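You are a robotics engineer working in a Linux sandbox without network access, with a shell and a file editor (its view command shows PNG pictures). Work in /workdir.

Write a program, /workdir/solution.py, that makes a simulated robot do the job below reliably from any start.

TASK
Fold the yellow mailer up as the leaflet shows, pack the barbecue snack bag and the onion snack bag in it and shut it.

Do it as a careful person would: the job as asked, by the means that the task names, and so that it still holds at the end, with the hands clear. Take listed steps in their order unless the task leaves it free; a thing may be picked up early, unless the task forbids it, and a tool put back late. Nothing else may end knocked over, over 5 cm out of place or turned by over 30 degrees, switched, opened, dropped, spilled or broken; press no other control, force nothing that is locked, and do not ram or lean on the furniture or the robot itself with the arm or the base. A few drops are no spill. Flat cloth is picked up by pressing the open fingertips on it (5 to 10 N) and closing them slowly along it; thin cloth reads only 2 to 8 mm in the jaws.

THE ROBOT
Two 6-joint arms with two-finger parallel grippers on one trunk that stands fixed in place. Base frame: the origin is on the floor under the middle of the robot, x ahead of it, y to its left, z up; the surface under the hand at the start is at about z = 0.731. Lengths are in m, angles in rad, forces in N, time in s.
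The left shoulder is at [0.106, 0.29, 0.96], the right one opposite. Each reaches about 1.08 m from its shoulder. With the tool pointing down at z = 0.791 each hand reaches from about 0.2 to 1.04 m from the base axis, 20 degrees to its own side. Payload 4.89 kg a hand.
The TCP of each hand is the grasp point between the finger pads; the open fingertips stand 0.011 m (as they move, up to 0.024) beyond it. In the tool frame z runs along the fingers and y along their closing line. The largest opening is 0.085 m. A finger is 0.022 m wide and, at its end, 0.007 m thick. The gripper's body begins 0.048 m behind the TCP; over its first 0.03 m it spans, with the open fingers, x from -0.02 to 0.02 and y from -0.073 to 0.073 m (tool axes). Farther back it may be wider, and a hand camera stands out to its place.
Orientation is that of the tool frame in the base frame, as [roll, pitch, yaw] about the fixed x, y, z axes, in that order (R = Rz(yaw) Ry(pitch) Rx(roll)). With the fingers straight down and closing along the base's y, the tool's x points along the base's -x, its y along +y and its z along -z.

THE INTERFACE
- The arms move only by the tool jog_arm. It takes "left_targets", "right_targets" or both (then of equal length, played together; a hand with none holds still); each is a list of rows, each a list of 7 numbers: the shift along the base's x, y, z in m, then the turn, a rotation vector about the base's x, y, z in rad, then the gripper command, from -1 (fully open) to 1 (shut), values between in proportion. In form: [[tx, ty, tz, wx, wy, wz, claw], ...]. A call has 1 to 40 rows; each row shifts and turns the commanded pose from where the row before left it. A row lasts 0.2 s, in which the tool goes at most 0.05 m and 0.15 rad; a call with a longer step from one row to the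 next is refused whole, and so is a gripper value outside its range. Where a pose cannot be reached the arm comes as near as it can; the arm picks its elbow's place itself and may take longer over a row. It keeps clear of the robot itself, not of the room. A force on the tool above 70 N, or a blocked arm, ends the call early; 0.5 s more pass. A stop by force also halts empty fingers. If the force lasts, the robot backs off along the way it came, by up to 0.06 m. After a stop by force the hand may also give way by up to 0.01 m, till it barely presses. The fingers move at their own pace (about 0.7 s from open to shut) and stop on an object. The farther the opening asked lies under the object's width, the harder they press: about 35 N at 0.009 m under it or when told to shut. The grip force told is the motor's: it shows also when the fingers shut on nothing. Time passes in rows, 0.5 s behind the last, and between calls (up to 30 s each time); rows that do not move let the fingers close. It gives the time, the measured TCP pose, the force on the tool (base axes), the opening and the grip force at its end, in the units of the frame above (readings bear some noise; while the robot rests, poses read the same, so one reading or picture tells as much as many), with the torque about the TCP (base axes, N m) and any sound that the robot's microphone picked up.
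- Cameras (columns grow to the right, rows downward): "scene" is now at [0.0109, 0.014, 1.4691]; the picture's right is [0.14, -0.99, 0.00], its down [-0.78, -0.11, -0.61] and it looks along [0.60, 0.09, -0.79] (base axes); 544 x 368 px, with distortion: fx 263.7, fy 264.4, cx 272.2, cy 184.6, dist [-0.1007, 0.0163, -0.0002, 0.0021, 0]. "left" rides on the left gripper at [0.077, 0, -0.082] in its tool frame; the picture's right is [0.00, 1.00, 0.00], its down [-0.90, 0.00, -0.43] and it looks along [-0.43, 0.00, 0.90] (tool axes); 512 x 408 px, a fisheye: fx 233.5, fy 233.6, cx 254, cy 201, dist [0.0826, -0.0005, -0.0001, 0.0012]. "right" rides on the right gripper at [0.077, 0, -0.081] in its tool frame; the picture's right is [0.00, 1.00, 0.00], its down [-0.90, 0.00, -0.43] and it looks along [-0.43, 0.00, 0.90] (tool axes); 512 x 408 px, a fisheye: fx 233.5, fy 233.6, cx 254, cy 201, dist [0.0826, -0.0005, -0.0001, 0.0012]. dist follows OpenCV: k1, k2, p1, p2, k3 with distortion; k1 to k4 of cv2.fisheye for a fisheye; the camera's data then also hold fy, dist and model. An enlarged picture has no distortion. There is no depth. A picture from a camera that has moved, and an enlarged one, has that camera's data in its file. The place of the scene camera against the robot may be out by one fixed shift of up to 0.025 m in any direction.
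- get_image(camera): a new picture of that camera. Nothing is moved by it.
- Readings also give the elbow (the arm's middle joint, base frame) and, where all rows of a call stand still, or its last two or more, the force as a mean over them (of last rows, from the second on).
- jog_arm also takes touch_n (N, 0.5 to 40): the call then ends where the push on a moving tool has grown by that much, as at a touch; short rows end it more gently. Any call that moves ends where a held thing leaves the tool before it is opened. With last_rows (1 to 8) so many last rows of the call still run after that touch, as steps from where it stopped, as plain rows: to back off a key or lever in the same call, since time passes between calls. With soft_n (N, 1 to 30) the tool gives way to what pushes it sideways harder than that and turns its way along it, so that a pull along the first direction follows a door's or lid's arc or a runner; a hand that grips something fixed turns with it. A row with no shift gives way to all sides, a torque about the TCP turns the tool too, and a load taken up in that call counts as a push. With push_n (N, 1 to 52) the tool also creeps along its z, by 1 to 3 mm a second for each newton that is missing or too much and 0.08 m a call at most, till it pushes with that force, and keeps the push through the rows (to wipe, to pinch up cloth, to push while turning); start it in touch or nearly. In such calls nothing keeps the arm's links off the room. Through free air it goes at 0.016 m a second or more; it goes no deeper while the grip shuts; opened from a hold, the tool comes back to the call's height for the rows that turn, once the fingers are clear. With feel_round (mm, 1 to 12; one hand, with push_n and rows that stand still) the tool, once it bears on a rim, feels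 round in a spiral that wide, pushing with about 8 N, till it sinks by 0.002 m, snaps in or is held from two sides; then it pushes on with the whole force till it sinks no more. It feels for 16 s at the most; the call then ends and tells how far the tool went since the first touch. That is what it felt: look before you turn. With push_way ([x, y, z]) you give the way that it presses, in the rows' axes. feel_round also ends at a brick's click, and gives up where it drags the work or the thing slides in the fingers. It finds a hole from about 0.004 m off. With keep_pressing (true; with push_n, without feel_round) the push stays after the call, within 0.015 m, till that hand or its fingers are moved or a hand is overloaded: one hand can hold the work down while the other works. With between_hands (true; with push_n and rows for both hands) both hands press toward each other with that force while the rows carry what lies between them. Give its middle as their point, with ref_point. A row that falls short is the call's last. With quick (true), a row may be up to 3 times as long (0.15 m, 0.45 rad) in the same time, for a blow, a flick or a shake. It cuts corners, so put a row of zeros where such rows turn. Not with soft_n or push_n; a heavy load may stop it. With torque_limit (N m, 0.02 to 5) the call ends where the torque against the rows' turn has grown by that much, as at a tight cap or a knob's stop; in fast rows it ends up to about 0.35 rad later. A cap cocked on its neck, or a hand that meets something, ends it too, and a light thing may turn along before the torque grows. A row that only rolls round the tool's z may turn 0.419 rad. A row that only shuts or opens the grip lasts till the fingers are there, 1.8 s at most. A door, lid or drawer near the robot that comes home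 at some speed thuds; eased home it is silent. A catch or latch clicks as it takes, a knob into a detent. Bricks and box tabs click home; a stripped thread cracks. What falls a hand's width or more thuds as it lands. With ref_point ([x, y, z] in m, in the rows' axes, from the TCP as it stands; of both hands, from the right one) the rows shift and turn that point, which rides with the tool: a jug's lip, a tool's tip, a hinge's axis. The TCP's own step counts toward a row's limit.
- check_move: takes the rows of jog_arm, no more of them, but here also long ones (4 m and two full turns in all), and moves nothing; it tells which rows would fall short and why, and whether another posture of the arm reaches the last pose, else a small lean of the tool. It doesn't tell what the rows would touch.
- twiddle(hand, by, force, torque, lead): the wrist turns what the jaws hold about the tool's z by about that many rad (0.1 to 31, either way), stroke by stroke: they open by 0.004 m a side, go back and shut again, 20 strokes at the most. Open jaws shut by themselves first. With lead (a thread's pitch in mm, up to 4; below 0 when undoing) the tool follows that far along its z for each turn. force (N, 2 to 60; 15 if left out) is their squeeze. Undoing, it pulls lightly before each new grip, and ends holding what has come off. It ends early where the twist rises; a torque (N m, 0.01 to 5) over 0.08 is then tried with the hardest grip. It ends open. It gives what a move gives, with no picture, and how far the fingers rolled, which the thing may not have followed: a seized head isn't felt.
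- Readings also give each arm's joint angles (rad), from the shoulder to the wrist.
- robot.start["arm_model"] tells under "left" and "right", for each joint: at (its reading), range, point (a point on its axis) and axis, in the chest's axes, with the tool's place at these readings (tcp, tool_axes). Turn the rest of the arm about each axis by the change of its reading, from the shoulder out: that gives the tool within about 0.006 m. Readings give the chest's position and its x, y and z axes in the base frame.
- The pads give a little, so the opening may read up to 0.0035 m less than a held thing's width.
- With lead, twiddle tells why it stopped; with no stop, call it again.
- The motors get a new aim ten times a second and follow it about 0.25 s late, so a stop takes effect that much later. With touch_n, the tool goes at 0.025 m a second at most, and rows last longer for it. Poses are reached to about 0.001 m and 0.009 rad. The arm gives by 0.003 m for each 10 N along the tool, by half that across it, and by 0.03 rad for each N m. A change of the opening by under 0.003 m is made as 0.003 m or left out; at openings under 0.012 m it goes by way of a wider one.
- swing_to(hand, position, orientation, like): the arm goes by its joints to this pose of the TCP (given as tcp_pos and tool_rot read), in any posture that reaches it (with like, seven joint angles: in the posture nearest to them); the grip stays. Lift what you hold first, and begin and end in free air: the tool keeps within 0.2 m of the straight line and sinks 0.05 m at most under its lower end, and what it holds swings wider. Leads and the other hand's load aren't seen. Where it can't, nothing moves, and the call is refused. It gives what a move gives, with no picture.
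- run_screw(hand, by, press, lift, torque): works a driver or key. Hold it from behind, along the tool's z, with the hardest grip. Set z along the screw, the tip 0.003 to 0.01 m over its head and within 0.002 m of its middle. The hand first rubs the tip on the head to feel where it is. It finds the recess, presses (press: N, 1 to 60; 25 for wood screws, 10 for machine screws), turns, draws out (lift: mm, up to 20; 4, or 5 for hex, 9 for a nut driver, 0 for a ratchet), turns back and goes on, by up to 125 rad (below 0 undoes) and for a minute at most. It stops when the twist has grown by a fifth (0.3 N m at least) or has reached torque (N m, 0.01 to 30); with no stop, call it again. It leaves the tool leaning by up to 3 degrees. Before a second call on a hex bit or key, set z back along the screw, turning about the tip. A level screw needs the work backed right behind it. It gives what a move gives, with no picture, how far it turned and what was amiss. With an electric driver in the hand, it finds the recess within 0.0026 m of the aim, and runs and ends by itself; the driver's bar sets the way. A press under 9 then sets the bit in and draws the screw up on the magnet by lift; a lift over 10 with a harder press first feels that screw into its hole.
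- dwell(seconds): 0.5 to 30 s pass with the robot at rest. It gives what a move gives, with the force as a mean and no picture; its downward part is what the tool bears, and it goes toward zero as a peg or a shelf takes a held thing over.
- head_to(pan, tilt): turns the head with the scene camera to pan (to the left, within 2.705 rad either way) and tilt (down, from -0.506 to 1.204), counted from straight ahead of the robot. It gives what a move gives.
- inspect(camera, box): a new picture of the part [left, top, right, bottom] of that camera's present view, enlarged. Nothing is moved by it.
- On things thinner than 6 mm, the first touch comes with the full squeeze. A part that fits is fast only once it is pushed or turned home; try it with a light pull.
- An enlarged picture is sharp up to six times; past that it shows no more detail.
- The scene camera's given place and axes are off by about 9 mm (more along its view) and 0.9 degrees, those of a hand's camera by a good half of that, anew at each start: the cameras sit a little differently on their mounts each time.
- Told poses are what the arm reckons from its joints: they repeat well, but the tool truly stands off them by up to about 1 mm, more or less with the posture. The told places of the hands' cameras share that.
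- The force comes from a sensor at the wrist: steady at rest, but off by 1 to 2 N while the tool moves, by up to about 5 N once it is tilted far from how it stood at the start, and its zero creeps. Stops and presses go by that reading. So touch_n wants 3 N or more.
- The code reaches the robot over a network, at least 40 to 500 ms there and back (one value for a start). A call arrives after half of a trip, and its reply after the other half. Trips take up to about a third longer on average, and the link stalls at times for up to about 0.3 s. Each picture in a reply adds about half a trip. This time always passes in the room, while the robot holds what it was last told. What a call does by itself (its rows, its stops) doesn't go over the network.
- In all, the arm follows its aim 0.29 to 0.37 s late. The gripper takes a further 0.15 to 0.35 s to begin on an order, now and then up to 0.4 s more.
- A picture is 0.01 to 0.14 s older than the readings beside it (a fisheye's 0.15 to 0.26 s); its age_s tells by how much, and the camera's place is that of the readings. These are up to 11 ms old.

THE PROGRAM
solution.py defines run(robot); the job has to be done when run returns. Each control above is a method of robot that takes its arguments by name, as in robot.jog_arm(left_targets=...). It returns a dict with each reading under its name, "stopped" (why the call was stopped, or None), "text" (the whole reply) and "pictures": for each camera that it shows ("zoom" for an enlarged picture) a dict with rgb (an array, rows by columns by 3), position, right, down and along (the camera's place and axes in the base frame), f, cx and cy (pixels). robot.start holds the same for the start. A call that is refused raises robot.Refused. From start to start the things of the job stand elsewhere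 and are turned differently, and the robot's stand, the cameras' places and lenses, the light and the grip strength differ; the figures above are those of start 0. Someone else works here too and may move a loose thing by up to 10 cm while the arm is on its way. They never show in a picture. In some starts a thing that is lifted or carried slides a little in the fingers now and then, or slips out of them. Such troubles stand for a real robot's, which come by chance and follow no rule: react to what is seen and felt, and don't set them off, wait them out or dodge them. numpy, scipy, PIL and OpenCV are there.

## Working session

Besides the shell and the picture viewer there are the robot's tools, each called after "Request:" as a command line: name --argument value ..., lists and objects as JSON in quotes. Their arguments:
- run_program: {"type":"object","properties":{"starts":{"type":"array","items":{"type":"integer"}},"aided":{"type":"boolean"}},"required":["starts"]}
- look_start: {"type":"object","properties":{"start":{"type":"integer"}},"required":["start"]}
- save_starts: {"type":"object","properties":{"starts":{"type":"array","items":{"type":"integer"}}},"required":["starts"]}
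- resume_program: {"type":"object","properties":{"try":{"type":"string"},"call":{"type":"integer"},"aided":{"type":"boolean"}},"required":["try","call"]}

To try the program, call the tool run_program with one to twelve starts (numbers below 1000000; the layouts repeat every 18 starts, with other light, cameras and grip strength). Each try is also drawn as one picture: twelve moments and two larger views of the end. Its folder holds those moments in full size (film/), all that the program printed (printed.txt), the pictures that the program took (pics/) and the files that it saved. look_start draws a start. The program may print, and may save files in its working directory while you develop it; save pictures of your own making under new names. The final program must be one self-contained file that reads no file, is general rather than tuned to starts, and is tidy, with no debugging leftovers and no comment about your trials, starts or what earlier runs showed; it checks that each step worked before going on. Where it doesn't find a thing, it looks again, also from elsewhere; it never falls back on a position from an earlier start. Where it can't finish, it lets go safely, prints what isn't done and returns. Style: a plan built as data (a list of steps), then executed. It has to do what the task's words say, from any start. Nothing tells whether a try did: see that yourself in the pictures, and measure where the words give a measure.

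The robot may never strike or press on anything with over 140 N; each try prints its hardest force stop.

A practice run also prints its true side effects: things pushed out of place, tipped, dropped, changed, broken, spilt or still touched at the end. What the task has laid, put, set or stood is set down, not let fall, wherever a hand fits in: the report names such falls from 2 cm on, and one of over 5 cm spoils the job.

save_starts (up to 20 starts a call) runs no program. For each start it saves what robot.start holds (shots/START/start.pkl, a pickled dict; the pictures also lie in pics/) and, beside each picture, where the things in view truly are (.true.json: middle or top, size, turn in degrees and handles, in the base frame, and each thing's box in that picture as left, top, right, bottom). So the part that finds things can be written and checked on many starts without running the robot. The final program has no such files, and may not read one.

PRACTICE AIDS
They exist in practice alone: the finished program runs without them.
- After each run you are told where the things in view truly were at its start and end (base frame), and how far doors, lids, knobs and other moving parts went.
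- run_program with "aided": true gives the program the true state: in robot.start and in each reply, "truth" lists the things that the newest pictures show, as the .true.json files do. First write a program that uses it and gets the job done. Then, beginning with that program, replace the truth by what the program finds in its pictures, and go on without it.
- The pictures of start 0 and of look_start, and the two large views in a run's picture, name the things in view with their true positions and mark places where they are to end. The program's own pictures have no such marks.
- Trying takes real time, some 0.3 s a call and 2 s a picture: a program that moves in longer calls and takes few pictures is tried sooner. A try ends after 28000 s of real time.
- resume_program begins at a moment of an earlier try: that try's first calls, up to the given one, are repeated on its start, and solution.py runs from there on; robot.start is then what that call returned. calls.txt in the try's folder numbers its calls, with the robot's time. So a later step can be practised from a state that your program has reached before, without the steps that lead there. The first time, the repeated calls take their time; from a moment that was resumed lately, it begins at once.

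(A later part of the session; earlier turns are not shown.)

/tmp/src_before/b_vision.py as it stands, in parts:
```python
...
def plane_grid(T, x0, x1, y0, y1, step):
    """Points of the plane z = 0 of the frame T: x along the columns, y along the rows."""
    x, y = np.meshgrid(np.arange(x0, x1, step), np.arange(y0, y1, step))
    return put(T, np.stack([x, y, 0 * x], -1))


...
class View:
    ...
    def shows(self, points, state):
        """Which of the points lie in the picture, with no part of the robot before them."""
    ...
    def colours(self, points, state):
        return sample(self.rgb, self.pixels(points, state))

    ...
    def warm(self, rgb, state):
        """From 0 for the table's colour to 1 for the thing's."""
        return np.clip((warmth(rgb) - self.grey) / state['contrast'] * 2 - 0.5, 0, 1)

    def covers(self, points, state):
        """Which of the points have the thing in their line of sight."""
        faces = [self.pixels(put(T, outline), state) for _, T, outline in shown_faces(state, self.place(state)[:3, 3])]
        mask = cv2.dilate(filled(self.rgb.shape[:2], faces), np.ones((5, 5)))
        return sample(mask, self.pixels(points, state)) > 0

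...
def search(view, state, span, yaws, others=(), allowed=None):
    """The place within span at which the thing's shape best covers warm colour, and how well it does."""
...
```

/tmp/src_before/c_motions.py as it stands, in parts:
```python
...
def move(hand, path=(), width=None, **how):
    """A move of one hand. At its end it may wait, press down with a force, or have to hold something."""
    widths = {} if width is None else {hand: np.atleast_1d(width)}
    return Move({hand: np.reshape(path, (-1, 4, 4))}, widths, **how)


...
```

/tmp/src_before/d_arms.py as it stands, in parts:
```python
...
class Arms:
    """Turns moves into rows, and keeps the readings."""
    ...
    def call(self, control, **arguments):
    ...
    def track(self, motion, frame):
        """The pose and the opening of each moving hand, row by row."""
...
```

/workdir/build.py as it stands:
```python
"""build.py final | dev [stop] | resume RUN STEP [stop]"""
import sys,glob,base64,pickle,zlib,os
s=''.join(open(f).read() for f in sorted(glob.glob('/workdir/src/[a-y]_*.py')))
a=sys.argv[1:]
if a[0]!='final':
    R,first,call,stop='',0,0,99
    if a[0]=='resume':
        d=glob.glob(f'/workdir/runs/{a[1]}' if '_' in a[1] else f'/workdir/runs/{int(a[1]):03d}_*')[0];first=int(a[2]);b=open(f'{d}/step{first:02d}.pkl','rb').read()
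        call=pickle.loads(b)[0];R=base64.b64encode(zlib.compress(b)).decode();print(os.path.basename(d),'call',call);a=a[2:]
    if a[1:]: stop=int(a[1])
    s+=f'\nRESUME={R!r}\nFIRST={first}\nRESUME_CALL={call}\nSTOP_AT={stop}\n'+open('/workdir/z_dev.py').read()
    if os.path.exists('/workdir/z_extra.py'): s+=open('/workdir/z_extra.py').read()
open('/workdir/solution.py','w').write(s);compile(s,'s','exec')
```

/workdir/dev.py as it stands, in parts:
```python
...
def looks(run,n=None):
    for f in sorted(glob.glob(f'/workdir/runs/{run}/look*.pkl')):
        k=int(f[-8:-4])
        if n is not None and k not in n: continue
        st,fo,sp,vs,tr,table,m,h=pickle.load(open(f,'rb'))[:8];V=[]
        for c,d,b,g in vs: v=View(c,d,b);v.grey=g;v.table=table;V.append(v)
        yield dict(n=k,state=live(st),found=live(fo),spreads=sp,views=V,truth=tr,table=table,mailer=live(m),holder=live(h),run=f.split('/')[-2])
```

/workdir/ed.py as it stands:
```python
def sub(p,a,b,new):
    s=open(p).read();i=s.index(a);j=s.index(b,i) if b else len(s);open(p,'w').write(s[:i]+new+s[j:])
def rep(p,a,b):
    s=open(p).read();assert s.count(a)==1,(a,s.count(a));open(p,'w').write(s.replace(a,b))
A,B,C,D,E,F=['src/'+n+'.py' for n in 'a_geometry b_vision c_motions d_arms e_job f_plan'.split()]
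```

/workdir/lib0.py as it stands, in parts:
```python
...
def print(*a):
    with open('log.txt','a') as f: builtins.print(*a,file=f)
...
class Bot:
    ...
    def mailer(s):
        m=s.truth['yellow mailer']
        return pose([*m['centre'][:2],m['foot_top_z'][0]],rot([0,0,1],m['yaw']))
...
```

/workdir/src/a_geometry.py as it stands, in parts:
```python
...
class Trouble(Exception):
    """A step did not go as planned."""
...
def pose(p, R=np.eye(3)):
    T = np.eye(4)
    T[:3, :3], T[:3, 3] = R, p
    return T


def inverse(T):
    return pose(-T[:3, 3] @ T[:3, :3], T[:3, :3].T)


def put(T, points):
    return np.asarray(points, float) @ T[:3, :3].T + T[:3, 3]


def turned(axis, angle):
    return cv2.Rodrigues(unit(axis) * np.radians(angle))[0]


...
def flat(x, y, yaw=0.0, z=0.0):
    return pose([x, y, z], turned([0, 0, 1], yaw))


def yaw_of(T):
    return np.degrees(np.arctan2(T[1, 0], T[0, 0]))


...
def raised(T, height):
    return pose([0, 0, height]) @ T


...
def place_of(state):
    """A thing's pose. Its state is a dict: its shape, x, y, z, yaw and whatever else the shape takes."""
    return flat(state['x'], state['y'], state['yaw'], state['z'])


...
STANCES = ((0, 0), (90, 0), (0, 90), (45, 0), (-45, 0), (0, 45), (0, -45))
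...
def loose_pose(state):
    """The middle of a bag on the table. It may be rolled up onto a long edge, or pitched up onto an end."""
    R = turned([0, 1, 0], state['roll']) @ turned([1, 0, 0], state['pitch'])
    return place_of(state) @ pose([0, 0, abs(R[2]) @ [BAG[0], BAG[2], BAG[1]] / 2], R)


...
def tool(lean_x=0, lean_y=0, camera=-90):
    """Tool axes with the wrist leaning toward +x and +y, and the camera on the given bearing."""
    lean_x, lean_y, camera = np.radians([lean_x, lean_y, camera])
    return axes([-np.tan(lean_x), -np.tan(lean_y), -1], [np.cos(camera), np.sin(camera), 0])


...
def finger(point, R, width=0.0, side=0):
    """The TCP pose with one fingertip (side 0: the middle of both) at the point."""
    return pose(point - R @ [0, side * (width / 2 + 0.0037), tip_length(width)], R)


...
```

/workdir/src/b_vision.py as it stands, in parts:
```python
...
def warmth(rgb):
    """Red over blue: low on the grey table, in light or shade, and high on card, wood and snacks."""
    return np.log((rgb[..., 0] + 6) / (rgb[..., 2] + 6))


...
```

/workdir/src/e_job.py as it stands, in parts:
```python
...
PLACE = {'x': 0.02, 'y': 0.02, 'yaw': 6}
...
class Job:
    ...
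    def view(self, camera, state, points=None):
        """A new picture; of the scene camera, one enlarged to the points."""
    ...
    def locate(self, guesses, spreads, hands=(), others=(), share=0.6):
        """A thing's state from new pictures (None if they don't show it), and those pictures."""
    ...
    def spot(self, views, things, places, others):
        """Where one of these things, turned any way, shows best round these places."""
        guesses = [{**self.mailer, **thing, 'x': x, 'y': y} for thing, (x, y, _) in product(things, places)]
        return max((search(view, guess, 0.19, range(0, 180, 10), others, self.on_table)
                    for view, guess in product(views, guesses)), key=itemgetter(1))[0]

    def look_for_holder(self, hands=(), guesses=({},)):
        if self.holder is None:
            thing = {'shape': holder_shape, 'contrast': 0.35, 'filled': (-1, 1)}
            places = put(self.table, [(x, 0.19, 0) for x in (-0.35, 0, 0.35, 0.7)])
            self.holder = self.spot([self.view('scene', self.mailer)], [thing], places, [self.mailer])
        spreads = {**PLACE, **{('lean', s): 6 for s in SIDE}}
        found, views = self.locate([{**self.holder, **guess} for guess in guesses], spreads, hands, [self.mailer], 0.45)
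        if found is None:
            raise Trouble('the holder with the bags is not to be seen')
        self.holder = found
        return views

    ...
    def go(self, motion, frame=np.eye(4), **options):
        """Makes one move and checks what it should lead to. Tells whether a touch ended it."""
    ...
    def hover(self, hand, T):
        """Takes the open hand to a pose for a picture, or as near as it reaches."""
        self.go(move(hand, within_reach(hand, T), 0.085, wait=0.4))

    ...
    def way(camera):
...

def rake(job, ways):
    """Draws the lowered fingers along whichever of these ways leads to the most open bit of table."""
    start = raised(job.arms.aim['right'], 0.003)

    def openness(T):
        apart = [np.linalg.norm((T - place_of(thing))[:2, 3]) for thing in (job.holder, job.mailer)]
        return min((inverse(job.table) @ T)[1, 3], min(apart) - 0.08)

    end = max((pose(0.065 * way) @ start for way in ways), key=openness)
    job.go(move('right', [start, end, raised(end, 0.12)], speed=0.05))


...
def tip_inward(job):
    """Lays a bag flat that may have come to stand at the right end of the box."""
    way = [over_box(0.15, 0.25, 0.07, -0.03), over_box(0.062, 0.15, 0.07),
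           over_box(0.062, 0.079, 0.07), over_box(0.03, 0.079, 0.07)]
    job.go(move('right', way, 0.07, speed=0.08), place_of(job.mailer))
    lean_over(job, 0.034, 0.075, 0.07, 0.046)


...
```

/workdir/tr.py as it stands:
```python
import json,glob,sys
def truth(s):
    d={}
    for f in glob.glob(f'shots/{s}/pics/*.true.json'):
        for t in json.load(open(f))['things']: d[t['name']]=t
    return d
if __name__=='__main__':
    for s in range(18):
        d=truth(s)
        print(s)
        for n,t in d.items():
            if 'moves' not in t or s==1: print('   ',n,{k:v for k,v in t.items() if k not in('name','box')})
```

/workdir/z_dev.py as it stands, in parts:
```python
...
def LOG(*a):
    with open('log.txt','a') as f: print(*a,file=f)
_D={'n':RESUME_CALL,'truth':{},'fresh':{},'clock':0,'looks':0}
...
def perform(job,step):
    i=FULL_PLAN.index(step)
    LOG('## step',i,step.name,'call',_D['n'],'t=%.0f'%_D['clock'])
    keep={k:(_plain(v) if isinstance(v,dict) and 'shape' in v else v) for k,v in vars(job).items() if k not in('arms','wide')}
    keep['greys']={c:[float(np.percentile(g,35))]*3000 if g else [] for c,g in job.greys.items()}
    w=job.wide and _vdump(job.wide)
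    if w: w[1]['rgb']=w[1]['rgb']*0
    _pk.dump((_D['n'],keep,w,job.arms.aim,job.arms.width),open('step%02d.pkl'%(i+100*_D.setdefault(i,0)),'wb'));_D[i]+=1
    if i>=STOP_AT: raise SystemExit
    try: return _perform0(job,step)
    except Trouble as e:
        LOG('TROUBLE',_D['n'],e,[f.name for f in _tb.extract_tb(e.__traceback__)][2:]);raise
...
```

```bash
cd /workdir && cat old/x_drops.py; echo ------; cat old/x_regrip.py; cat cam.py | head -20
```

```text
DROPS=[0.18]      # way carried before a drop, for each take from the holder
REDROPS=[0.25,0.45,0.6,0.7,0.18]
_S={'way':0}
def bagpos(job,tag):
    job.arms.call('get_image',camera='scene');job.arms.call('get_image',camera='right')
    for n in('barbecue snack bag','onion snack bag'):
        t=_D['truth'][n]
        LOG('   *',tag,n[:3],'box',(1000*put(inverse(place_of(job.mailer)),t['centre'])).round(),'holder',(1000*put(inverse(place_of(job.holder)),t['centre'])).round()[:2],round((t['yaw']-job.mailer['yaw']+90)%180-90),t.get('tilt'))
_follow0=Arms.follow
def dropat(self,rows,i):
    w=rows[i][1];rows=(rows+rows[-1:]*3)[:i+2]
    _follow0(self,{'right':[(T,w if k<i-1 else min(0.085,w+0.035)) for k,(T,_) in enumerate(rows+rows[-1:]*3)]})
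    _follow0(self,{'right':rows[-1:]*2});bagpos(_D['job'],'dropped')
def _follow(self,track,laden=False,**o):
    job=_D['job']
    if not job.put_down: _S['way']=0
    if laden and DROPS and job.put_down is lay_over:
        P=np.array([self.aim['right'][:3,3]]+[T[:3,3] for T,_ in track['right']]);way=_S['way']+np.cumsum(np.linalg.norm(np.diff(P,axis=0),axis=1));_S['way']=way[-1]
        if way[-1]>DROPS[0]:
            dropat(self,track['right'],int(np.argmax(way>DROPS.pop(0))));return True
    return _follow0(self,track,laden,**o)
Arms.follow=_follow
_set0=set_down
def set_down(job,packed):
    if not REDROPS or REDROPS[0] is None:
        REDROPS[:1]=[];return _set0(job,packed)
    f=REDROPS.pop(0);M=place_of(job.mailer);h=put(inverse(M),place_of(job.holder)[:3,3])
    A,B=(finger([x,y,0.175],tool(55,0,180),0.048) for x,y in(h[:2],(0.05,-0.03)))
    job.go(move('right',[raised(A,0.08),A]),M);tr=job.arms.track(move('right',B,speed=0.15),M)['right']
    dropat(job.arms,tr,int(f*len(tr)));job.put_down,job.lost_at=None,job.arms.aim['right'][:3,3];raise Trouble('redropped')
_ffb0=find_fallen_bag
def find_fallen_bag(job):
    b=_ffb0(job)
    if b:
        t=min((_D['truth'][n] for n in('barbecue snack bag','onion snack bag')),key=lambda t:np.hypot(t['centre'][0]-b['x'],t['centre'][1]-b['y']))
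        LOG('   * found err',(1000*(np.array([b['x'],b['y'],b['z']+0.013])-t['centre'])).round(),round((b['yaw']-t['yaw']+90)%180-90),t.get('tilt'))
    return b
_att0=attempt
def attempt(job,step): return _att0(job,step,4+len(DROPS)+len(REDROPS))
------
def bagpos(job,n='onion snack bag'):
    job.arms.call('get_image',camera='right')
    t=_D['truth'][n];M=place_of(job.mailer)
    return put(inverse(M),t['centre']),round((t['yaw']-job.mailer['yaw']+90)%180-90),t.get('tilt')
def show(job,tag):
    a=job.arms;M=place_of(job.mailer);w=a.reading['right_width']
    b=bagpos(job)
    LOG(tag,'tip',(1000*put(inverse(M)@a.measured('right'),[0,0,tip_length(w)])).round(),'w',w,'G',a.reading['right_gripper_force'],'F',a.force('right'),'bag',(1000*b[0]).round(),*b[1:])
def rel(job,tag):
    a=job.arms;a.call('get_image',camera='right');t=_D['truth']['onion snack bag']
    LOG(tag,_D['clock'],'w',a.reading['right_width'],'G',a.reading['right_gripper_force'],'rel',(1000*put(inverse(a.measured('right')),t['centre'])).round(1),t.get('tilt'))
def _run0(robot):
    job=Job(robot)
    box_is_fuller(job);M=place_of(job.mailer)
    show(job,'start');(x,y,z),*_=bagpos(job)
    def P(z,y=-0.004): return finger([x,y,z],tool(0,-8,0),0.074)
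    job.go(move('right',[P(0.2,-0.05),P(0.1,-0.02),P(0.078,0.002),P(0.06,0.0)],0.074),M);show(job,'over')
    job.go(move('right',P(0.03),speed=0.025),M,touch_n=6);show(job,'down')
    for w in (0.06,0.049):
        job.go(move('right',width=w,wait=0.4));show(job,'close')
        if job.arms.reading['right_gripper_force']>15: break
    T=job.arms.aim['right']
    job.go(move('right',backed(T,0.09),speed=0.05));show(job,'lift')
    job.go(move('right',T,speed=0.03));show(job,'lower')
    job.go(move('right',width=0.075,wait=0.4))
    job.go(move('right',backed(T,0.12)));show(job,'end')
import numpy as np, json, cv2
from PIL import Image
def load(f):
    d=json.load(open(f.replace('.png','.json')));d={k:(np.array(v) if isinstance(v,list) else v) for k,v in d.items()}
    d['rgb']=np.array(Image.open(f).convert('RGB'));return d
def project(pic,P):
    d=np.asarray(P,float)-pic['position']
    x,y,z=d@pic['right'],d@pic['down'],d@pic['along']
    k=pic.get('dist');m=pic.get('model')
    if m=='fisheye':
        r=np.hypot(x,y)+1e-12;t=np.arctan2(r,z)
        s=t*(1+k[0]*t**2+k[1]*t**4+k[2]*t**6+k[3]*t**8)/r;x,y=x*s,y*s
    else:
        x,y=x/z,y/z
        if m=='radial':
            r2=x*x+y*y;s=1+k[0]*r2+k[1]*r2**2+k[4]*r2**3
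            x,y=x*s+2*k[2]*x*y+k[3]*(r2+2*x*x),y*s+k[2]*(r2+2*y*y)+2*k[3]*x*y
    return np.stack([pic['cx']+pic['f']*x,pic['cy']+pic.get('fy',pic['f'])*y],-1)
def rectify(pic,M,x0,x1,y0,y1,res=0.0005,z=0.0):
    X,Y=np.meshgrid(np.arange(x0,x1,res),np.arange(y1,y0,-res))
```

```bash
cd /workdir && cat > z_extra.py <<'EOF'
NRE=6
_S={'way':0,'first':True,'left':0}
def _bag(): return _D['truth'][_S['flavour']+' snack bag']
def bagpos(job,tag):
    job.arms.call('get_image',camera='scene');job.arms.call('get_image',camera='right');t=_bag()
    LOG('   *',tag,_D['n'],'box',(1000*put(inverse(place_of(job.mailer)),t['centre'])).round(),'holder',(1000*put(inverse(place_of(job.holder)),t['centre'])).round()[:2],'edge',round(1000*put(inverse(job.table),t['centre'])[1]),'tilt',t.get('tilt'))
_follow0=Arms.follow
def dropat(self,rows,i):
    w=rows[i][1];rows=(rows+rows[-1:]*3)[:i+3]
    _follow0(self,{'right':[(T,w if k<i-1 else min(0.085,w+0.035)) for k,(T,_) in enumerate(rows+rows[-1:]*3)]})
    _follow0(self,{'right':[(rows[-1][0],min(0.085,w+0.035))]*2});bagpos(_D['job'],'dropped')
def _follow(self,track,laden=False,**o):
    job=_D['job']
    if not job.put_down: _S['way']=0
    if laden and _S['first'] and job.put_down is lay_over:
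        P=np.array([self.aim['right'][:3,3]]+[T[:3,3] for T,_ in track['right']]);way=_S['way']+np.cumsum(np.linalg.norm(np.diff(P,axis=0),axis=1));_S['way']=way[-1]
        if way[-1]>_S['at']:
            _S['first']=False;dropat(self,track['right'],int(np.argmax(way>_S['at'])));return True
    return _follow0(self,track,laden,**o)
Arms.follow=_follow
_set0=set_down
def set_down(job,packed):
    if not _S['left']: return _set0(job,packed)
    _S['left']-=1;g=_S['g'];H=inverse(job.table)@place_of(job.holder)
    R=tool(0,-68,90) if g.random()<0.6 else tool(68,0,180)
    y=max(0.13,H[1,3]+g.uniform(-0.04,0.03))
    A,B=(finger([H[0,3]-x,y,0.185],R,0.048) for x in(0.0,0.17))
    job.go(move('right',[raised(A,0.08),A]),job.table);tr=job.arms.track(move('right',B,speed=0.13),job.table)['right']
    dropat(job.arms,tr,int(g.integers(1,4)));job.put_down,job.lost_at=None,job.arms.aim['right'][:3,3];raise Trouble('redropped')
_ffb0=find_fallen_bag
def find_fallen_bag(job):
    b=_ffb0(job);t=_bag()
    LOG('   * found',_D['n'],'err',(1000*(b[:3,3]-t['centre'])).round(),'up',b[2,:3].round(2),'true z',round(1000*(t['centre'][2]-job.mailer['z'])),'tilt',t.get('tilt'))
    return b
_rake0=rake
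def rake(job,w): _rake0(job,w);bagpos(job,'raked')
_att0=attempt
def attempt(job,step):
    if step.work is pack:
        g=_S.setdefault('g',np.random.default_rng(int(job.holder['x']*1000)))
        _S.update(flavour=step.goal,first=True,left=NRE,at=g.uniform(0.12,0.2))
    return _att0(job,step,6+NRE)
EOF
python3 build.py dev 11
```

```text
(no output)
```

Request:
run_program --starts '[215,211]' --aided true

```text
start 215: the program ran to its end; ended at 1610 s after 904 calls; force stops 0; side effects: order holder was pushed out of place; order barbecue was dropped, not set down; barbecue snack bag was let fall 75 cm into its place; picture: runs/085_start215/film.png
truly, at the start (base frame, m): yellow mailer middle [0.522, 0.227, 0.741], turned -92.0 degrees; barbecue snack bag middle [0.494, -0.138, 0.807], turned -59.0 degrees; yellow mailer inside top [0.526, 0.227, 0.742], turned -92.0 degrees; onion snack bag middle [0.551, -0.105, 0.807], turned -59.0 degrees; wooden bag holder middle [0.522, -0.122, 0.764], turned -59.0 degrees; yellow mailer left back ear middle [0.616, 0.333, 0.741], turned to 0.0 degrees (shut 90.0, open 0.0); yellow mailer left lid wing middle [0.709, 0.326, 0.741], turned to 0.0 degrees (shut 90.0, open 0.0); yellow mailer left outer wall middle [0.526, 0.349, 0.741], turned to -0.0 degrees (shut 90.0, open 0.0); yellow mailer left wall top middle [0.527, 0.388, 0.741], turned to 0.0 degrees (shut 90.0, open 0.0); yellow mailer left inner wall middle [0.529, 0.425, 0.741], turned to 0.0 degrees (shut 90.0, open 0.0); yellow mailer right inner wall middle [0.515, 0.029, 0.741], turned to 0.0 degrees (shut 90.0, open 0.0); yellow mailer back wall middle [0.614, 0.224, 0.741], turned to -0.0 degrees (shut 90.0, open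 0.0); yellow mailer lid middle [0.705, 0.221, 0.741], turned to -0.0 degrees (shut 90.0, open 0.0); bag spout middle [0.722, -0.312, 0.773], turned -86.0 degrees; yellow mailer right wall top middle [0.517, 0.067, 0.741], turned to 0.0 degrees (shut 90.0, open 0.0); yellow mailer right back ear middle [0.609, 0.116, 0.741], turned to 0.0 degrees (shut 90.0, open 0.0)
truly, at the end (base frame, m): yellow mailer middle [0.492, 0.298, 0.741], turned -110.0 degrees; barbecue snack bag middle [0.122, -0.159, 0.059], turned 33.0 degrees; yellow mailer inside top [0.495, 0.296, 0.742], turned -110.0 degrees; onion snack bag middle [0.768, 0.008, 0.807], turned -69.0 degrees; yellow mailer left lid wing middle [0.581, 0.376, 0.868], turned to -0.0 degrees (shut 90.0, open 0.0); yellow mailer left wall top middle [0.52, 0.376, 0.813], turned to 89.5 degrees (shut 90.0, open 0.0); yellow mailer left front ear middle [0.491, 0.387, 0.776], turned to 89.5 degrees (shut 90.0, open 0.0); yellow mailer right lid wing middle [0.51, 0.18, 0.868], turned to -0.0 degrees (shut 90.0, open 0.0); yellow mailer left outer wall middle [0.521, 0.379, 0.777], turned to 89.6 degrees (shut 90.0, open 0.0); yellow mailer left inner wall middle [0.519, 0.374, 0.778], turned to 90.0 degrees (shut 90.0, open 0.0); yellow mailer tuck flap middle [0.546, 0.278, 0.955], turned to 0.9 degrees (shut 90.0, open 0.0); yellow mailer left back ear middle [0.55, 0.366, 0.775], turned to 89.5 degrees (shut 90.0, open 0.0); yellow mailer front wall middle [0.439, 0.317, 0.776], turned to 89.1 degrees (shut 90.0, open 0.0); yellow mailer lid middle [0.545, 0.278, 0.868], turned to -0.3 degrees (shut 90.0, open 0.0); yellow mailer right wall top middle [0.463, 0.219, 0.813], turned to 88.5 degrees (shut 90.0,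 open 0.0); wooden bag holder middle [0.73, -0.004, 0.764], turned -69.0 degrees
truly, parts that move: yellow mailer left back ear turns from 90 (shut) to 0 (open) degrees: 0 at the start, -11.9 to 154.7 on the way, 89.5 at the end; yellow mailer left lid wing turns from 90 (shut) to 0 (open) degrees: 0 at the start, -0.1 to 0.3 on the way, -0 at the end; yellow mailer left outer wall turns from 90 (shut) to 0 (open) degrees: -0 at the start, -0 to 90.3 on the way, 89.6 at the end; yellow mailer left wall top turns from 90 (shut) to 0 (open) degrees: 0 at the start, 0 to 104 on the way, 89.5 at the end; yellow mailer left inner wall turns from 90 (shut) to 0 (open) degrees: 0 at the start, 0 to 103.6 on the way, 90 at the end; yellow mailer right inner wall turns from 90 (shut) to 0 (open) degrees: 0 at the start, 0 to 105.2 on the way, 90.9 at the end; yellow mailer back wall turns from 90 (shut) to 0 (open) degrees: -0 at the start, -0 to 146.4 on the way, 89.5 at the end; yellow mailer lid turns from 90 (shut) to 0 (open) degrees: -0 at the start, -0.3 to 12.7 on the way, -0.3 at the end
pack the barbecue snack bag: the bag has slipped out
pack the barbecue snack bag: redropped
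pack the barbecue snack bag: redropped
pack the barbecue snack bag: redropped
pack the barbecue snack bag: the fingers have no room beside the bag
pack the barbecue snack bag: the fingers have no room beside the bag
pack the barbecue snack bag: the fingers have no room beside the bag
pack the barbecue snack bag: the fingers have no room beside the bag
pack the barbecue snack bag: the fingers have no room beside the bag
pack the barbecue snack bag: the fingers have no room beside the bag
pack the barbecue snack bag: the fingers have no room beside the bag
pack the barbecue snack bag: the fingers have no room beside the bag
Not done: pack the barbecue snack bag; pack the onion snack bag; fold the right wing in; fold the tuck flap over; fold the left wing in; shut the lid

start 211: the program ran to its end; ended at 889 s after 455 calls; force stops 0; side effects: order onion is still touched; order barbecue was dropped, not set down; picture: runs/085_start211/film.png
truly, at the start (base frame, m): yellow mailer middle [0.649, 0.031, 0.731], turned -105.0 degrees; barbecue snack bag middle [0.675, -0.269, 0.797], turned 85.0 degrees; yellow mailer inside top [0.653, 0.03, 0.732], turned -105.0 degrees; onion snack bag middle [0.609, -0.263, 0.797], turned 85.0 degrees; yellow mailer left front ear middle [0.589, 0.158, 0.731], turned to -0.0 degrees (shut 90.0, open 0.0); wooden bag holder middle [0.642, -0.266, 0.754], turned 85.0 degrees; yellow mailer front wall middle [0.561, 0.054, 0.731], turned to 0.0 degrees (shut 90.0, open 0.0); yellow mailer left outer wall middle [0.68, 0.149, 0.731], turned to -0.0 degrees (shut 90.0, open 0.0); yellow mailer left wall top middle [0.689, 0.186, 0.731], turned to 0.0 degrees (shut 90.0, open 0.0); yellow mailer right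 inner wall middle [0.599, -0.161, 0.731], turned to 0.0 degrees (shut 90.0, open 0.0); bag spout middle [0.771, -0.448, 0.763], turned -96.0 degrees; yellow mailer left inner wall middle [0.699, 0.222, 0.731], turned to 0.0 degrees (shut 90.0, open 0.0); yellow mailer right wall top middle [0.609, -0.124, 0.731], turned to 0.0 degrees (shut 90.0, open 0.0); yellow mailer right front ear middle [0.535, -0.051, 0.731], turned to -0.0 degrees (shut 90.0, open 0.0); yellow mailer left back ear middle [0.764, 0.113, 0.731], turned to 0.0 degrees (shut 90.0, open 0.0); yellow mailer right outer wall middle [0.619, -0.087, 0.731], turned to -0.0 degrees (shut 90.0, open 0.0)
truly, at the end (base frame, m): yellow mailer middle [0.616, 0.151, 0.731], turned -111.0 degrees; barbecue snack bag middle [0.912, -0.194, 0.743], turned 96.0 degrees; yellow mailer inside top [0.619, 0.15, 0.732], turned -111.0 degrees; onion snack bag middle [0.546, -0.21, 0.988], turned 84.0 degrees; yellow mailer left lid wing middle [0.707, 0.228, 0.859], turned to -0.2 degrees (shut 90.0, open 0.0); wooden bag holder middle [0.643, -0.277, 0.754], turned 92.0 degrees; yellow mailer right lid wing middle [0.631, 0.033, 0.859], turned to -0.1 degrees (shut 90.0, open 0.0); yellow mailer left wall top middle [0.646, 0.229, 0.803], turned to 89.2 degrees (shut 90.0, open 0.0); yellow mailer left front ear middle [0.617, 0.24, 0.766], turned to 89.5 degrees (shut 90.0, open 0.0); yellow mailer left outer wall middle [0.647, 0.231, 0.768], turned to 89.6 degrees (shut 90.0, open 0.0); yellow mailer left inner wall middle [0.645, 0.227, 0.768], turned to 90.3 degrees (shut 90.0, open 0.0); yellow mailer tuck flap middle [0.669, 0.13, 0.946], turned to 0.5 degrees (shut 90.0, open 0.0); yellow mailer left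 back ear middle [0.675, 0.218, 0.766], turned to 89.5 degrees (shut 90.0, open 0.0); yellow mailer right wall top middle [0.585, 0.073, 0.803], turned to 88.6 degrees (shut 90.0, open 0.0); yellow mailer lid middle [0.668, 0.131, 0.858], turned to -0.1 degrees (shut 90.0, open 0.0); yellow mailer front wall middle [0.563, 0.172, 0.767], turned to 89.6 degrees (shut 90.0, open 0.0)
truly, parts that move: yellow mailer left front ear turns from 90 (shut) to 0 (open) degrees: -0 at the start, -27.7 to 149.1 on the way, 89.5 at the end; yellow mailer front wall turns from 90 (shut) to 0 (open) degrees: 0 at the start, 0 to 149.6 on the way, 89.6 at the end; yellow mailer left outer wall turns from 90 (shut) to 0 (open) degrees: -0 at the start, -0 to 90.3 on the way, 89.6 at the end; yellow mailer left wall top turns from 90 (shut) to 0 (open) degrees: 0 at the start, 0 to 104 on the way, 89.2 at the end; yellow mailer right inner wall turns from 90 (shut) to 0 (open) degrees: 0 at the start, 0 to 97.8 on the way, 90.9 at the end; yellow mailer left inner wall turns from 90 (shut) to 0 (open) degrees: 0 at the start, 0 to 99.7 on the way, 90.3 at the end; yellow mailer right wall top turns from 90 (shut) to 0 (open) degrees: 0 at the start, 0 to 103.9 on the way, 88.6 at the end; yellow mailer right front ear turns from 90 (shut) to 0 (open) degrees: -0 at the start, -27.7 to 146.3 on the way, 89.5 at the end
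pack the barbecue snack bag: the bag has slipped out
pack the barbecue snack bag: the fingers have no room beside the bag
pack the barbecue snack bag: something is in the way
pack the barbecue snack bag: the right hand cannot reach there
CRASH Can't pickle <function set_down at 0x7f2dd747a0c0>: import of module '<run_path>' failed
```

```bash
cd /workdir && for s in 215 211; do echo == $s; grep -e '^   \*' -e TROUBLE -e 'look.*loose' runs/085_start$s/log.txt | cut -c1-130 | head -34; done
```

```text
== 215
   * dropped 260 box [252.  36.  13.] holder [129.   1.] edge 84 tilt 90
TROUBLE 263 the bag has slipped out ['pack', 'lay_over', 'carry_to_box', 'carry']
  look 282 t=564 loose_  126/127 114/133 moved 20.2 z=1 roll=3 pitch=4
   * found 282 err [ 0.  2. -1.] up [-0.05  0.06  1.  ] true z 13 tilt 90
   * dropped 294 box [174.  -9.  13.] holder [213. -32.] edge 75 tilt 90
TROUBLE 294 redropped ['pack', 'set_down']
  look 313 t=619 loose_  62/69 106/125 moved 17.5 z=1 roll=4 pitch=2
   * found 313 err [ 1.  1. -1.] up [-0.07  0.04  1.  ] true z 13 tilt 90
  look 330 t=645 loose_  55/66 115/127 moved 9.6 z=1 roll=5 pitch=0
   * found 330 err [ 0.  2. -0.] up [-0.09  0.    1.  ] true z 13 tilt 90
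   * dropped 352 box [298.  35.  13.] holder [158.  21.] edge 53 tilt 90
TROUBLE 352 redropped ['pack', 'set_down']
  look 371 t=723 loose_  80/89 105/123 moved 14.0 z=1 roll=-4 pitch=-0
   * found 371 err [ 3.  1. -7.] up [ 0.08 -0.01  1.  ] true z 13 tilt 90
   * dropped 383 box [ 557. -189. -681.] holder [170. 363.] edge -257 tilt 90
TROUBLE 383 redropped ['pack', 'set_down']
  look 402 t=777 loose_  0/0 99/129 moved 117.2 z=1 roll=58 pitch=7
   * found 402 err [448.  67. 675.] up [-0.85  0.06  0.53] true z -681 tilt 90
   * raked 407 box [ 556. -188. -681.] holder [171. 362.] edge -256 tilt 90
  look 415 t=796 loose_  16/88 95/117 moved 46.2 z=1 roll=103 pitch=7
   * found 415 err [504.  93. 687.] up [-0.98 -0.03 -0.22] true z -681 tilt 90
   * raked 420 box [ 556. -188. -681.] holder [171. 362.] edge -256 tilt 90
  look 428 t=816 loose_  11/55 98/139 moved 68.9 z=1 roll=11 pitch=-30
   * found 428 err [485.  90. 705.] up [-0.19 -0.49  0.85] true z -681 tilt 90
   * raked 433 box [ 556. -188. -681.] holder [171. 362.] edge -256 tilt 90
  look 441 t=837 loose_  46/84 87/129 moved 11.8 z=1 roll=0 pitch=0
   * found 441 err [541. 113. 684.] up [-0.    0.01  1.  ] true z -681 tilt 90
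   * raked 446 box [ 556. -188. -681.] holder [171. 362.] edge -256 tilt 90
TROUBLE 446 the fingers have no room beside the bag ['pack', 'take_from_table']
  look 473 t=883 loose_  43/92 85/150 moved 35.3 z=1 roll=-26 pitch=2
   * found 473 err [591. 142. 698.] up [0.44 0.04 0.89] true z -681 tilt 90
   * raked 478 box [ 557. -188. -681.] holder [177. 615.] edge -257 tilt 90
  look 486 t=904 loose_  33/66 87/110 moved 35.2 z=1 roll=-32 pitch=-35
   * found 486 err [580. 147. 707.] up [ 0.52 -0.49  0.69] true z -681 tilt 90
== 211
   * dropped 263 box [224. 406.  12.] holder [  96. -262.] edge 444 tilt 90
TROUBLE 266 the bag has slipped out ['pack', 'lay_over', 'carry_to_box', 'carry']
  look 285 t=581 loose_  3/10 62/130 moved 371.8 z=1 roll=52 pitch=-8
   * found 285 err [-221.  -79.   16.] up [-0.79 -0.08  0.6 ] true z 12 tilt 90
   * raked 290 box [222. 407.  12.] holder [  97. -262.] edge 444 tilt 90
  look 298 t=604 loose_  41/89 62/120 moved 35.9 z=1 roll=2 pitch=0
   * found 298 err [-189.  -88.   30.] up [-0.03  0.    1.  ] true z 12 tilt 90
   * raked 303 box [222. 407.  12.] holder [  97. -262.] edge 444 tilt 90
  look 311 t=626 loose_  53/101 53/108 moved 14.9 z=1 roll=-23 pitch=0
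   * found 311 err [-191.  -88.   20.] up [0.39 0.01 0.92] true z 12 tilt 90
   * raked 316 box [222. 407.  12.] holder [  97. -262.] edge 444 tilt 90
  look 324 t=648 loose_  55/104 58/112 moved 13.6 z=1 roll=-23 pitch=-1
   * found 324 err [-195.  -88.   20.] up [ 0.4  -0.01  0.92] true z 12 tilt 90
   * raked 329 box [222. 407.  12.] holder [  97. -262.] edge 444 tilt 90
TROUBLE 329 the fingers have no room beside the bag ['pack', 'take_from_table']
  look 352 t=693 loose_  41/78 61/138 moved 14.6 z=1 roll=-3 pitch=3
   * found 352 err [-255.  -85.   -5.] up [0.05 0.05 1.  ] true z 12 tilt 90
   * raked 357 box [224. 407.  12.] holder [  79. -226.] edge 444 tilt 90
  look 365 t=715 loose_  46/75 75/128 moved 16.6 z=1 roll=-7 pitch=-2
   * found 365 err [-299.  -89.   -6.] up [ 0.13 -0.04  0.99] true z 12 tilt 90
TROUBLE 367 something is in the way ['pack', 'take_from_table', 'reach_round', 'go']
  look 398 t=771 loose_  79/104 110/125 moved 6.3 z=1 roll=-4 pitch=0
   * found 398 err [-158. -111.   -2.] up [0.08 0.   1.  ] true z 12 tilt 90
TROUBLE 451 the right hand cannot reach there ['pack', 'set_down', 'go']
```

```bash
cd /workdir && python3 - <<'EOF'
exec(open('ed.py').read())
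rep(B,'''    """Red over blue: low on the grey table, in light or shade, and high on card, wood and snacks."""
    return np.log((rgb[..., 0] + 6) / (rgb[..., 2] + 6))''','''    """Orange over blue: low on the grey table, in light or shade, and high on card, wood and snacks."""
    return np.log((np.minimum(rgb[..., 0], 1.5 * rgb[..., 1]) + 6) / (rgb[..., 2] + 6))''')
EOF
cat > t15.py <<'EOF'
exec(open('dev.py').read())
def scores(v,m,h,table,at):
    allowed=lambda p:abs(put(inverse(table),p)[...,1]-0.19)<0.18
    return [search(v,{**m,'shape':loose_bag_shape,'contrast':0.25,'roll':r,'pitch':p,'x':at[0],'y':at[1]},0.19,range(0,180,10),[m,h],allowed) for r,p in STANCES]
lying_bag_shape=loose_bag_shape
for run in sys.argv[1:]:
  k=0
  for L in looks(run):
    if L['state']['shape'] is not loose_bag_shape: continue
    k+=1
    if k>7: break
    at=(L['state']['x'],L['state']['y']);S=scores(L['views'][1],L['mailer'],L['holder'],L['table'],at);b=max(S,key=itemgetter(1))[0]
    d=min([np.hypot(t['centre'][0]-b['x'],t['centre'][1]-b['y']) for n,t in L['truth'].items() if 'snack' in n and t['centre'][2]<L['mailer']['z']+0.06]+[1])
    print(L['run'],L['n'],'err %.0f'%(1000*d),np.round([s for _,s in S],2))
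EOF
python3 t15.py 085_start215 085_start211 063_start39
```

```text
085_start215 282 err 3 [0.83 0.59 0.63 0.72 0.81 0.8  0.83]
085_start215 313 err 2 [0.84 0.59 0.62 0.73 0.8  0.8  0.79]
085_start215 330 err 1 [0.79 0.54 0.53 0.68 0.78 0.69 0.73]
085_start215 371 err 3 [0.76 0.57 0.61 0.74 0.73 0.72 0.72]
085_start215 402 err 1000 [0.42 0.5  0.5  0.41 0.43 0.36 0.34]
085_start215 415 err 1000 [0.7  0.56 0.51 0.58 0.63 0.51 0.66]
085_start215 428 err 1000 [0.57 0.56 0.52 0.51 0.53 0.42 0.55]
085_start211 285 err 228 [0.39 0.49 0.49 0.41 0.43 0.34 0.35]
085_start211 298 err 201 [0.68 0.58 0.48 0.64 0.68 0.57 0.55]
085_start211 311 err 198 [0.66 0.59 0.53 0.68 0.65 0.56 0.53]
085_start211 324 err 200 [0.65 0.64 0.56 0.71 0.64 0.57 0.51]
085_start211 352 err 264 [0.3  0.47 0.46 0.38 0.39 0.38 0.34]
085_start211 365 err 334 [0.63 0.7  0.58 0.67 0.62 0.56 0.5 ]
085_start211 398 err 25 [0.6  0.6  0.63 0.51 0.48 0.51 0.53]
063_start39 290 err 6 [0.56 0.85 0.81 0.69 0.69 0.69 0.55]
063_start39 316 err 6 [0.79 0.61 0.65 0.77 0.79 0.79 0.75]
063_start39 347 err 8 [0.82 0.56 0.61 0.72 0.82 0.78 0.79]
063_start39 378 err 3 [0.71 0.54 0.55 0.67 0.69 0.68 0.68]
063_start39 418 err 3 [0.82 0.59 0.61 0.77 0.81 0.78 0.79]
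063_start39 467 err 1 [0.76 0.59 0.59 0.76 0.69 0.7  0.71]
063_start39 507 err 8 [0.63 0.51 0.58 0.65 0.57 0.7  0.66]
```

```bash
cd /workdir && python3 - <<'EOF'
exec(open('ed.py').read())
sub(E,"def find_fallen_bag(job):","def rake(job, ways):",'''def stands_out(bag, view, others):
    """Whether the picture shows a fair part of the bag in warm colour, clear of the other things."""
    face = plane_grid(loose_pose(bag), -0.025, 0.026, -0.04, 0.041, 0.005)
    clear = view.shows(face, bag) & ~np.any([view.covers(face, other) for other in others], 0)
    return np.mean(view.warm(view.colours(face, bag), bag) * clear) > 0.25


def look_for_bag(job, point):
    """A loose bag near the point, if there is one, from looks round there and then from right above it."""
    things = [{'shape': loose_bag_shape, 'contrast': 0.25, 'roll': roll, 'pitch': pitch} for roll, pitch in STANCES]
    others, below = [job.mailer, job.holder], flat(*point[:2], yaw_of(job.table), job.mailer['z'])
    views = [job.view('scene', job.mailer, plane_grid(below, -0.2, 0.21, -0.2, 0.21, 0.2).reshape(-1, 3))]
    job.hover('right', below @ pose([0, 0, 0.26], tool()))
    views.append(job.view('right', job.mailer))
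    rough = job.spot(views, things[:3], [point], others)
    if not any(stands_out(rough, view, others) for view in views):
        return None
    job.hover('right', pose(put(place_of(rough), [0, 0, 0.26]), below[:3, :3] @ tool()))
    above = [job.view('right', job.mailer)]
    guesses = [job.spot(above, [thing], [place_of(rough)[:3, 3]], others) for thing in things]
    bag = job.locate(guesses, {**PLACE, 'z': 0.01, 'roll': 8, 'pitch': 8}, ['right'], others, 0.35)[0]
    return bag if bag and stands_out(bag, above[0], others) else None


def find_fallen_bag(job):
    """The bag's pose. It is sought where it was lost, and then farther round."""
    x = put(inverse(job.table), job.lost_at)[0]
    for point in [job.lost_at, *put(job.table, [(x + aside, 0.2, 0) for aside in (0, -0.18, 0.18)])]:
        bag = look_for_bag(job, point)
        if bag:
            job.lost_at = place_of(bag)[:3, 3]
            return loose_pose(bag)
    tip_inward(job)
    raise Trouble('the fallen bag is not to be seen')


''')
EOF
cat > t16.py <<'EOF'
exec(open('dev.py').read())
def share(bag,view,others):
    face = plane_grid(loose_pose(bag), -0.025, 0.026, -0.04, 0.041, 0.005)
    clear = view.shows(face, bag) & ~np.any([view.covers(face, other) for other in others], 0)
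    return np.mean(view.warm(view.colours(face, bag), bag) * clear)
lying_bag_shape=loose_bag_shape
for run in sys.argv[1:]:
  print(run,[(L['n'],round(float(share({'roll':0,'pitch':0,**(L['found'] or L['state'])},L['views'][1],[L['mailer'],L['holder']])),2)) for L in looks(run) if L['state']['shape'] is loose_bag_shape][:9])
EOF
python3 t16.py 085_start215 085_start211 063_start39; grep -A3 'look 290' runs/063_start39/log.txt | cut -c1-170;  grep  'dropped' runs/063_start39/log.txt | head -2| cut -c1-170; grep -n 'jump.*wood' runs/085_start21[15]/log.txt | cut -c1-170 | sed -n '1,2p;$p'
```

```text
085_start215 [(282, 0.97), (313, 0.96), (330, 1.0), (371, 0.98), (402, 0.0), (415, 1.0), (428, 1.0), (441, 1.0), (473, 0.0)]
085_start211 [(285, 0.06), (298, 0.82), (311, 0.8), (324, 0.75), (352, 0.0), (365, 0.64), (398, 0.75)]
063_start39 [(290, 0.53), (316, 0.99), (347, 0.98), (378, 0.98), (418, 0.98), (467, 0.96), (507, 0.99), (537, 0.99)]
  look 290 t=572 lying_  45/65 34/122 moved 23.6 z=1
   * found err [ 20.  -1. -23.] -88 90
     jump 293 barbec [ 0.021 -0.003 -0.005] to [0.644, -0.084, 0.749] -2.0 91 ['pack', 'take_from_table', 'grip_gently', 'go']
TROUBLE 298 the fingers have not got the bag ['pack', 'take_from_table']
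   * dropped bar box [219. -68.  31.] holder [230.   0.] -7 90
   * dropped oni box [450. -39.  66.] holder [ -1. -33.] -1 0
runs/085_start211/log.txt:86:     jump 288 wooden [ 0.058 -0.011  0.   ] to [0.7, -0.277, 0.754] 93.0 0 ['reach_round', 'rake', 'rake', 'go']
runs/085_start211/log.txt:106:     jump 355 wooden [-0.045 -0.002  0.   ] to [0.643, -0.28, 0.754] 92.0 0 ['reach_round', 'rake', 'rake', 'go']
runs/085_start215/log.txt:152:     jump 489 wooden [-0.05  -0.025  0.   ] to [0.695, -0.022, 0.764] -65.0 0 ['reach_round', 'rake', 'rake', 'go']
```

```bash
cd /workdir && sed -i "s/if k not in('arms','wide')}/if k not in('arms','wide','put_down')}/" z_dev.py && python3 - <<'EOF'
exec(open('ed.py').read())
X='z_extra.py'
rep(X,"y=max(0.13,H[1,3]+g.uniform(-0.04,0.03))","y=max(0.19,H[1,3]+g.uniform(-0.02,0.04))")
rep(X,"R=tool(0,-68,90) if g.random()<0.6 else tool(68,0,180)","R=turned([0,1,0],g.choice([0,-50,-60,-70]))@tool(0,-75,90)")
rep(X,"for x in(0.0,0.17))","for x in(0.03,0.17))")
rep(X,"NRE=6","NRE=5")
EOF
python3 build.py resume 085_start215 9 11
```

```text
085_start215 call 236
```

Request:
resume_program --try "085_start215" --call 236 --aided true

```text
start 215: the program ran to its end; ended at 1506 s after 523 calls; force stops 0; side effects: none; picture: runs/086_start215/film.png
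truly, at the start (base frame, m): yellow mailer middle [0.522, 0.227, 0.741], turned -92.0 degrees; barbecue snack bag middle [0.494, -0.138, 0.807], turned -59.0 degrees; yellow mailer inside top [0.526, 0.227, 0.742], turned -92.0 degrees; onion snack bag middle [0.551, -0.105, 0.807], turned -59.0 degrees; wooden bag holder middle [0.522, -0.122, 0.764], turned -59.0 degrees; yellow mailer left back ear middle [0.616, 0.333, 0.741], turned to 0.0 degrees (shut 90.0, open 0.0); yellow mailer left lid wing middle [0.709, 0.326, 0.741], turned to 0.0 degrees (shut 90.0, open 0.0); yellow mailer left outer wall middle [0.526, 0.349, 0.741], turned to -0.0 degrees (shut 90.0, open 0.0); yellow mailer left wall top middle [0.527, 0.388, 0.741], turned to 0.0 degrees (shut 90.0, open 0.0); yellow mailer left inner wall middle [0.529, 0.425, 0.741], turned to 0.0 degrees (shut 90.0, open 0.0); yellow mailer right inner wall middle [0.515, 0.029, 0.741], turned to 0.0 degrees (shut 90.0, open 0.0); yellow mailer back wall middle [0.614, 0.224, 0.741], turned to -0.0 degrees (shut 90.0, open 0.0); yellow mailer lid middle [0.705, 0.221, 0.741], turned to -0.0 degrees (shut 90.0, open 0.0); bag spout middle [0.722, -0.312, 0.773], turned -86.0 degrees; yellow mailer right wall top middle [0.517, 0.067, 0.741], turned to 0.0 degrees (shut 90.0, open 0.0); yellow mailer right back ear middle [0.609, 0.116, 0.741], turned to 0.0 degrees (shut 90.0, open 0.0)
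truly, at the end (base frame, m): yellow mailer middle [0.49, 0.298, 0.741], turned -110.0 degrees; barbecue snack bag middle [0.489, 0.308, 0.755], turned -111.0 degrees; yellow mailer inside top [0.494, 0.297, 0.742], turned -110.0 degrees; onion snack bag middle [0.486, 0.291, 0.78], turned -111.0 degrees; wooden bag holder middle [0.521, -0.122, 0.764], turned -59.0 degrees; yellow mailer left lid wing middle [0.58, 0.376, 0.868], turned to -0.0 degrees (shut 90.0, open 0.0); yellow mailer left wall top middle [0.519, 0.377, 0.813], turned to 89.5 degrees (shut 90.0, open 0.0); yellow mailer left front ear middle [0.49, 0.387, 0.776], turned to 89.5 degrees (shut 90.0, open 0.0); yellow mailer left outer wall middle [0.52, 0.379, 0.777], turned to 89.6 degrees (shut 90.0, open 0.0); yellow mailer right lid wing middle [0.508, 0.18, 0.868], turned to -0.0 degrees (shut 90.0, open 0.0); yellow mailer left inner wall middle [0.518, 0.374, 0.778], turned to 90.0 degrees (shut 90.0, open 0.0); yellow mailer tuck flap middle [0.545, 0.278, 0.955], turned to 0.9 degrees (shut 90.0, open 0.0); yellow mailer left back ear middle [0.549, 0.366, 0.775], turned to 89.5 degrees (shut 90.0, open 0.0); yellow mailer front wall middle [0.437, 0.318, 0.776], turned to 89.0 degrees (shut 90.0, open 0.0); yellow mailer lid middle [0.544, 0.278, 0.868], turned to -0.4 degrees (shut 90.0, open 0.0); yellow mailer right wall top middle [0.461, 0.219, 0.813], turned to 88.5 degrees (shut 90.0, open 0.0)
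truly, parts that move: yellow mailer left back ear turns from 90 (shut) to 0 (open) degrees: 0 at the start, -11.9 to 154.7 on the way, 89.5 at the end; yellow mailer left lid wing turns from 90 (shut) to 0 (open) degrees: 0 at the start, -0.1 to 0.3 on the way, -0 at the end; yellow mailer left outer wall turns from 90 (shut) to 0 (open) degrees: -0 at the start, -0 to 90.3 on the way, 89.6 at the end; yellow mailer left wall top turns from 90 (shut) to 0 (open) degrees: 0 at the start, 0 to 104 on the way, 89.5 at the end; yellow mailer left inner wall turns from 90 (shut) to 0 (open) degrees: 0 at the start, 0 to 103.6 on the way, 90 at the end; yellow mailer right inner wall turns from 90 (shut) to 0 (open) degrees: 0 at the start, 0 to 105.2 on the way, 90.9 at the end; yellow mailer back wall turns from 90 (shut) to 0 (open) degrees: -0 at the start, -0 to 146.4 on the way, 89.6 at the end; yellow mailer lid turns from 90 (shut) to 0 (open) degrees: -0 at the start, -0.4 to 12.7 on the way, -0.4 at the end
pack the barbecue snack bag: the bag has slipped out
pack the barbecue snack bag: redropped
pack the barbecue snack bag: redropped
pack the barbecue snack bag: redropped
pack the barbecue snack bag: redropped
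pack the barbecue snack bag: redropped
pack the onion snack bag: the bag has slipped out
pack the onion snack bag: redropped
pack the onion snack bag: redropped
pack the onion snack bag: redropped
pack the onion snack bag: redropped
pack the onion snack bag: redropped
```

```bash
cd /workdir && grep -e '^   \*' -e TROUBLE -e 'jump.*wood' -e BAGS -e Error $(ls -d runs/* | tail -1)/log.txt | grep -v redropped | cut -c1-125 | head -50
```

```text
   * dropped 260 box [243.  10.  13.] holder [155.  10.] edge 64 tilt 90
TROUBLE 263 the bag has slipped out ['pack', 'lay_over', 'carry_to_box', 'carry']
   * found 282 err [ 1. -0. -1.] up [-0.08  0.09  0.99] true z 13 tilt 90
   * dropped 294 box [262. 252.  13.] holder [ -45. -127.] edge 277 tilt 90
   * found 322 err [-1.  1. -2.] up [-0.1   0.06  0.99] true z 13 tilt 90
   * dropped 335 box [214. 283.  13.] holder [  -3. -200.] edge 324 tilt 90
   * found 355 err [ 0.  0. -5.] up [0.14 0.07 0.99] true z 13 tilt 90
   * dropped 368 box [156. 139.  13.] holder [ 146. -156.] edge 217 tilt 90
   * found 388 err [ 2.  3. -3.] up [ 0.03 -0.01  1.  ] true z 13 tilt 90
   * found 405 err [ 2.  2. -4.] up [0.04 0.04 1.  ] true z 13 tilt 90
   * dropped 426 box [175. 219.  13.] holder [  95. -189.] edge 270 tilt 90
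   * found 445 err [ 2.  1. -3.] up [ 0.1  -0.02  0.99] true z 13 tilt 90
   * dropped 457 box [269. 167.  13.] holder [ 76. -83.] edge 184 tilt 90
   * found 476 err [ 3.  2. -4.] up [0.08 0.05 1.  ] true z 13 tilt 90
   * dropped 514 box [156.   4.  13.] holder [275. -69.] edge 83 tilt 90
TROUBLE 517 the bag has slipped out ['pack', 'lay_over', 'carry_to_box', 'carry']
   * found 536 err [1. 0. 1.] up [0.06 0.05 1.  ] true z 13 tilt 90
   * found 553 err [2. 0. 1.] up [0.06 0.04 1.  ] true z 13 tilt 90
   * dropped 575 box [290.  77.  13.] holder [133. -11.] edge 93 tilt 90
   * found 594 err [ 2.  1. -2.] up [-0.07  0.02  1.  ] true z 13 tilt 90
   * dropped 607 box [226. 244.  13.] holder [  44. -165.] edge 270 tilt 90
   * found 627 err [ 3.  0. -5.] up [0.   0.09 1.  ] true z 13 tilt 90
   * dropped 640 box [454. 341.  13.] holder [-175.  -48.] edge 264 tilt 90
   * found 669 err [ 1.  0. -1.] up [-0.07  0.02  1.  ] true z 13 tilt 90
   * dropped 681 box [314. 283.  13.] holder [ -42. -121.] edge 270 tilt 90
   * found 700 err [ 2.  1. -8.] up [-0.    0.04  1.  ] true z 13 tilt 90
   * dropped 713 box [229. 250.  13.] holder [  37. -166.] edge 275 tilt 90
   * found 733 err [ 2.  1. -4.] up [0.07 0.08 0.99] true z 13 tilt 90
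BAGS ('bar', array([-9., -4., 15.]), -1, 90) ('oni', array([ 8., -1., 40.]), -1, 90)
```

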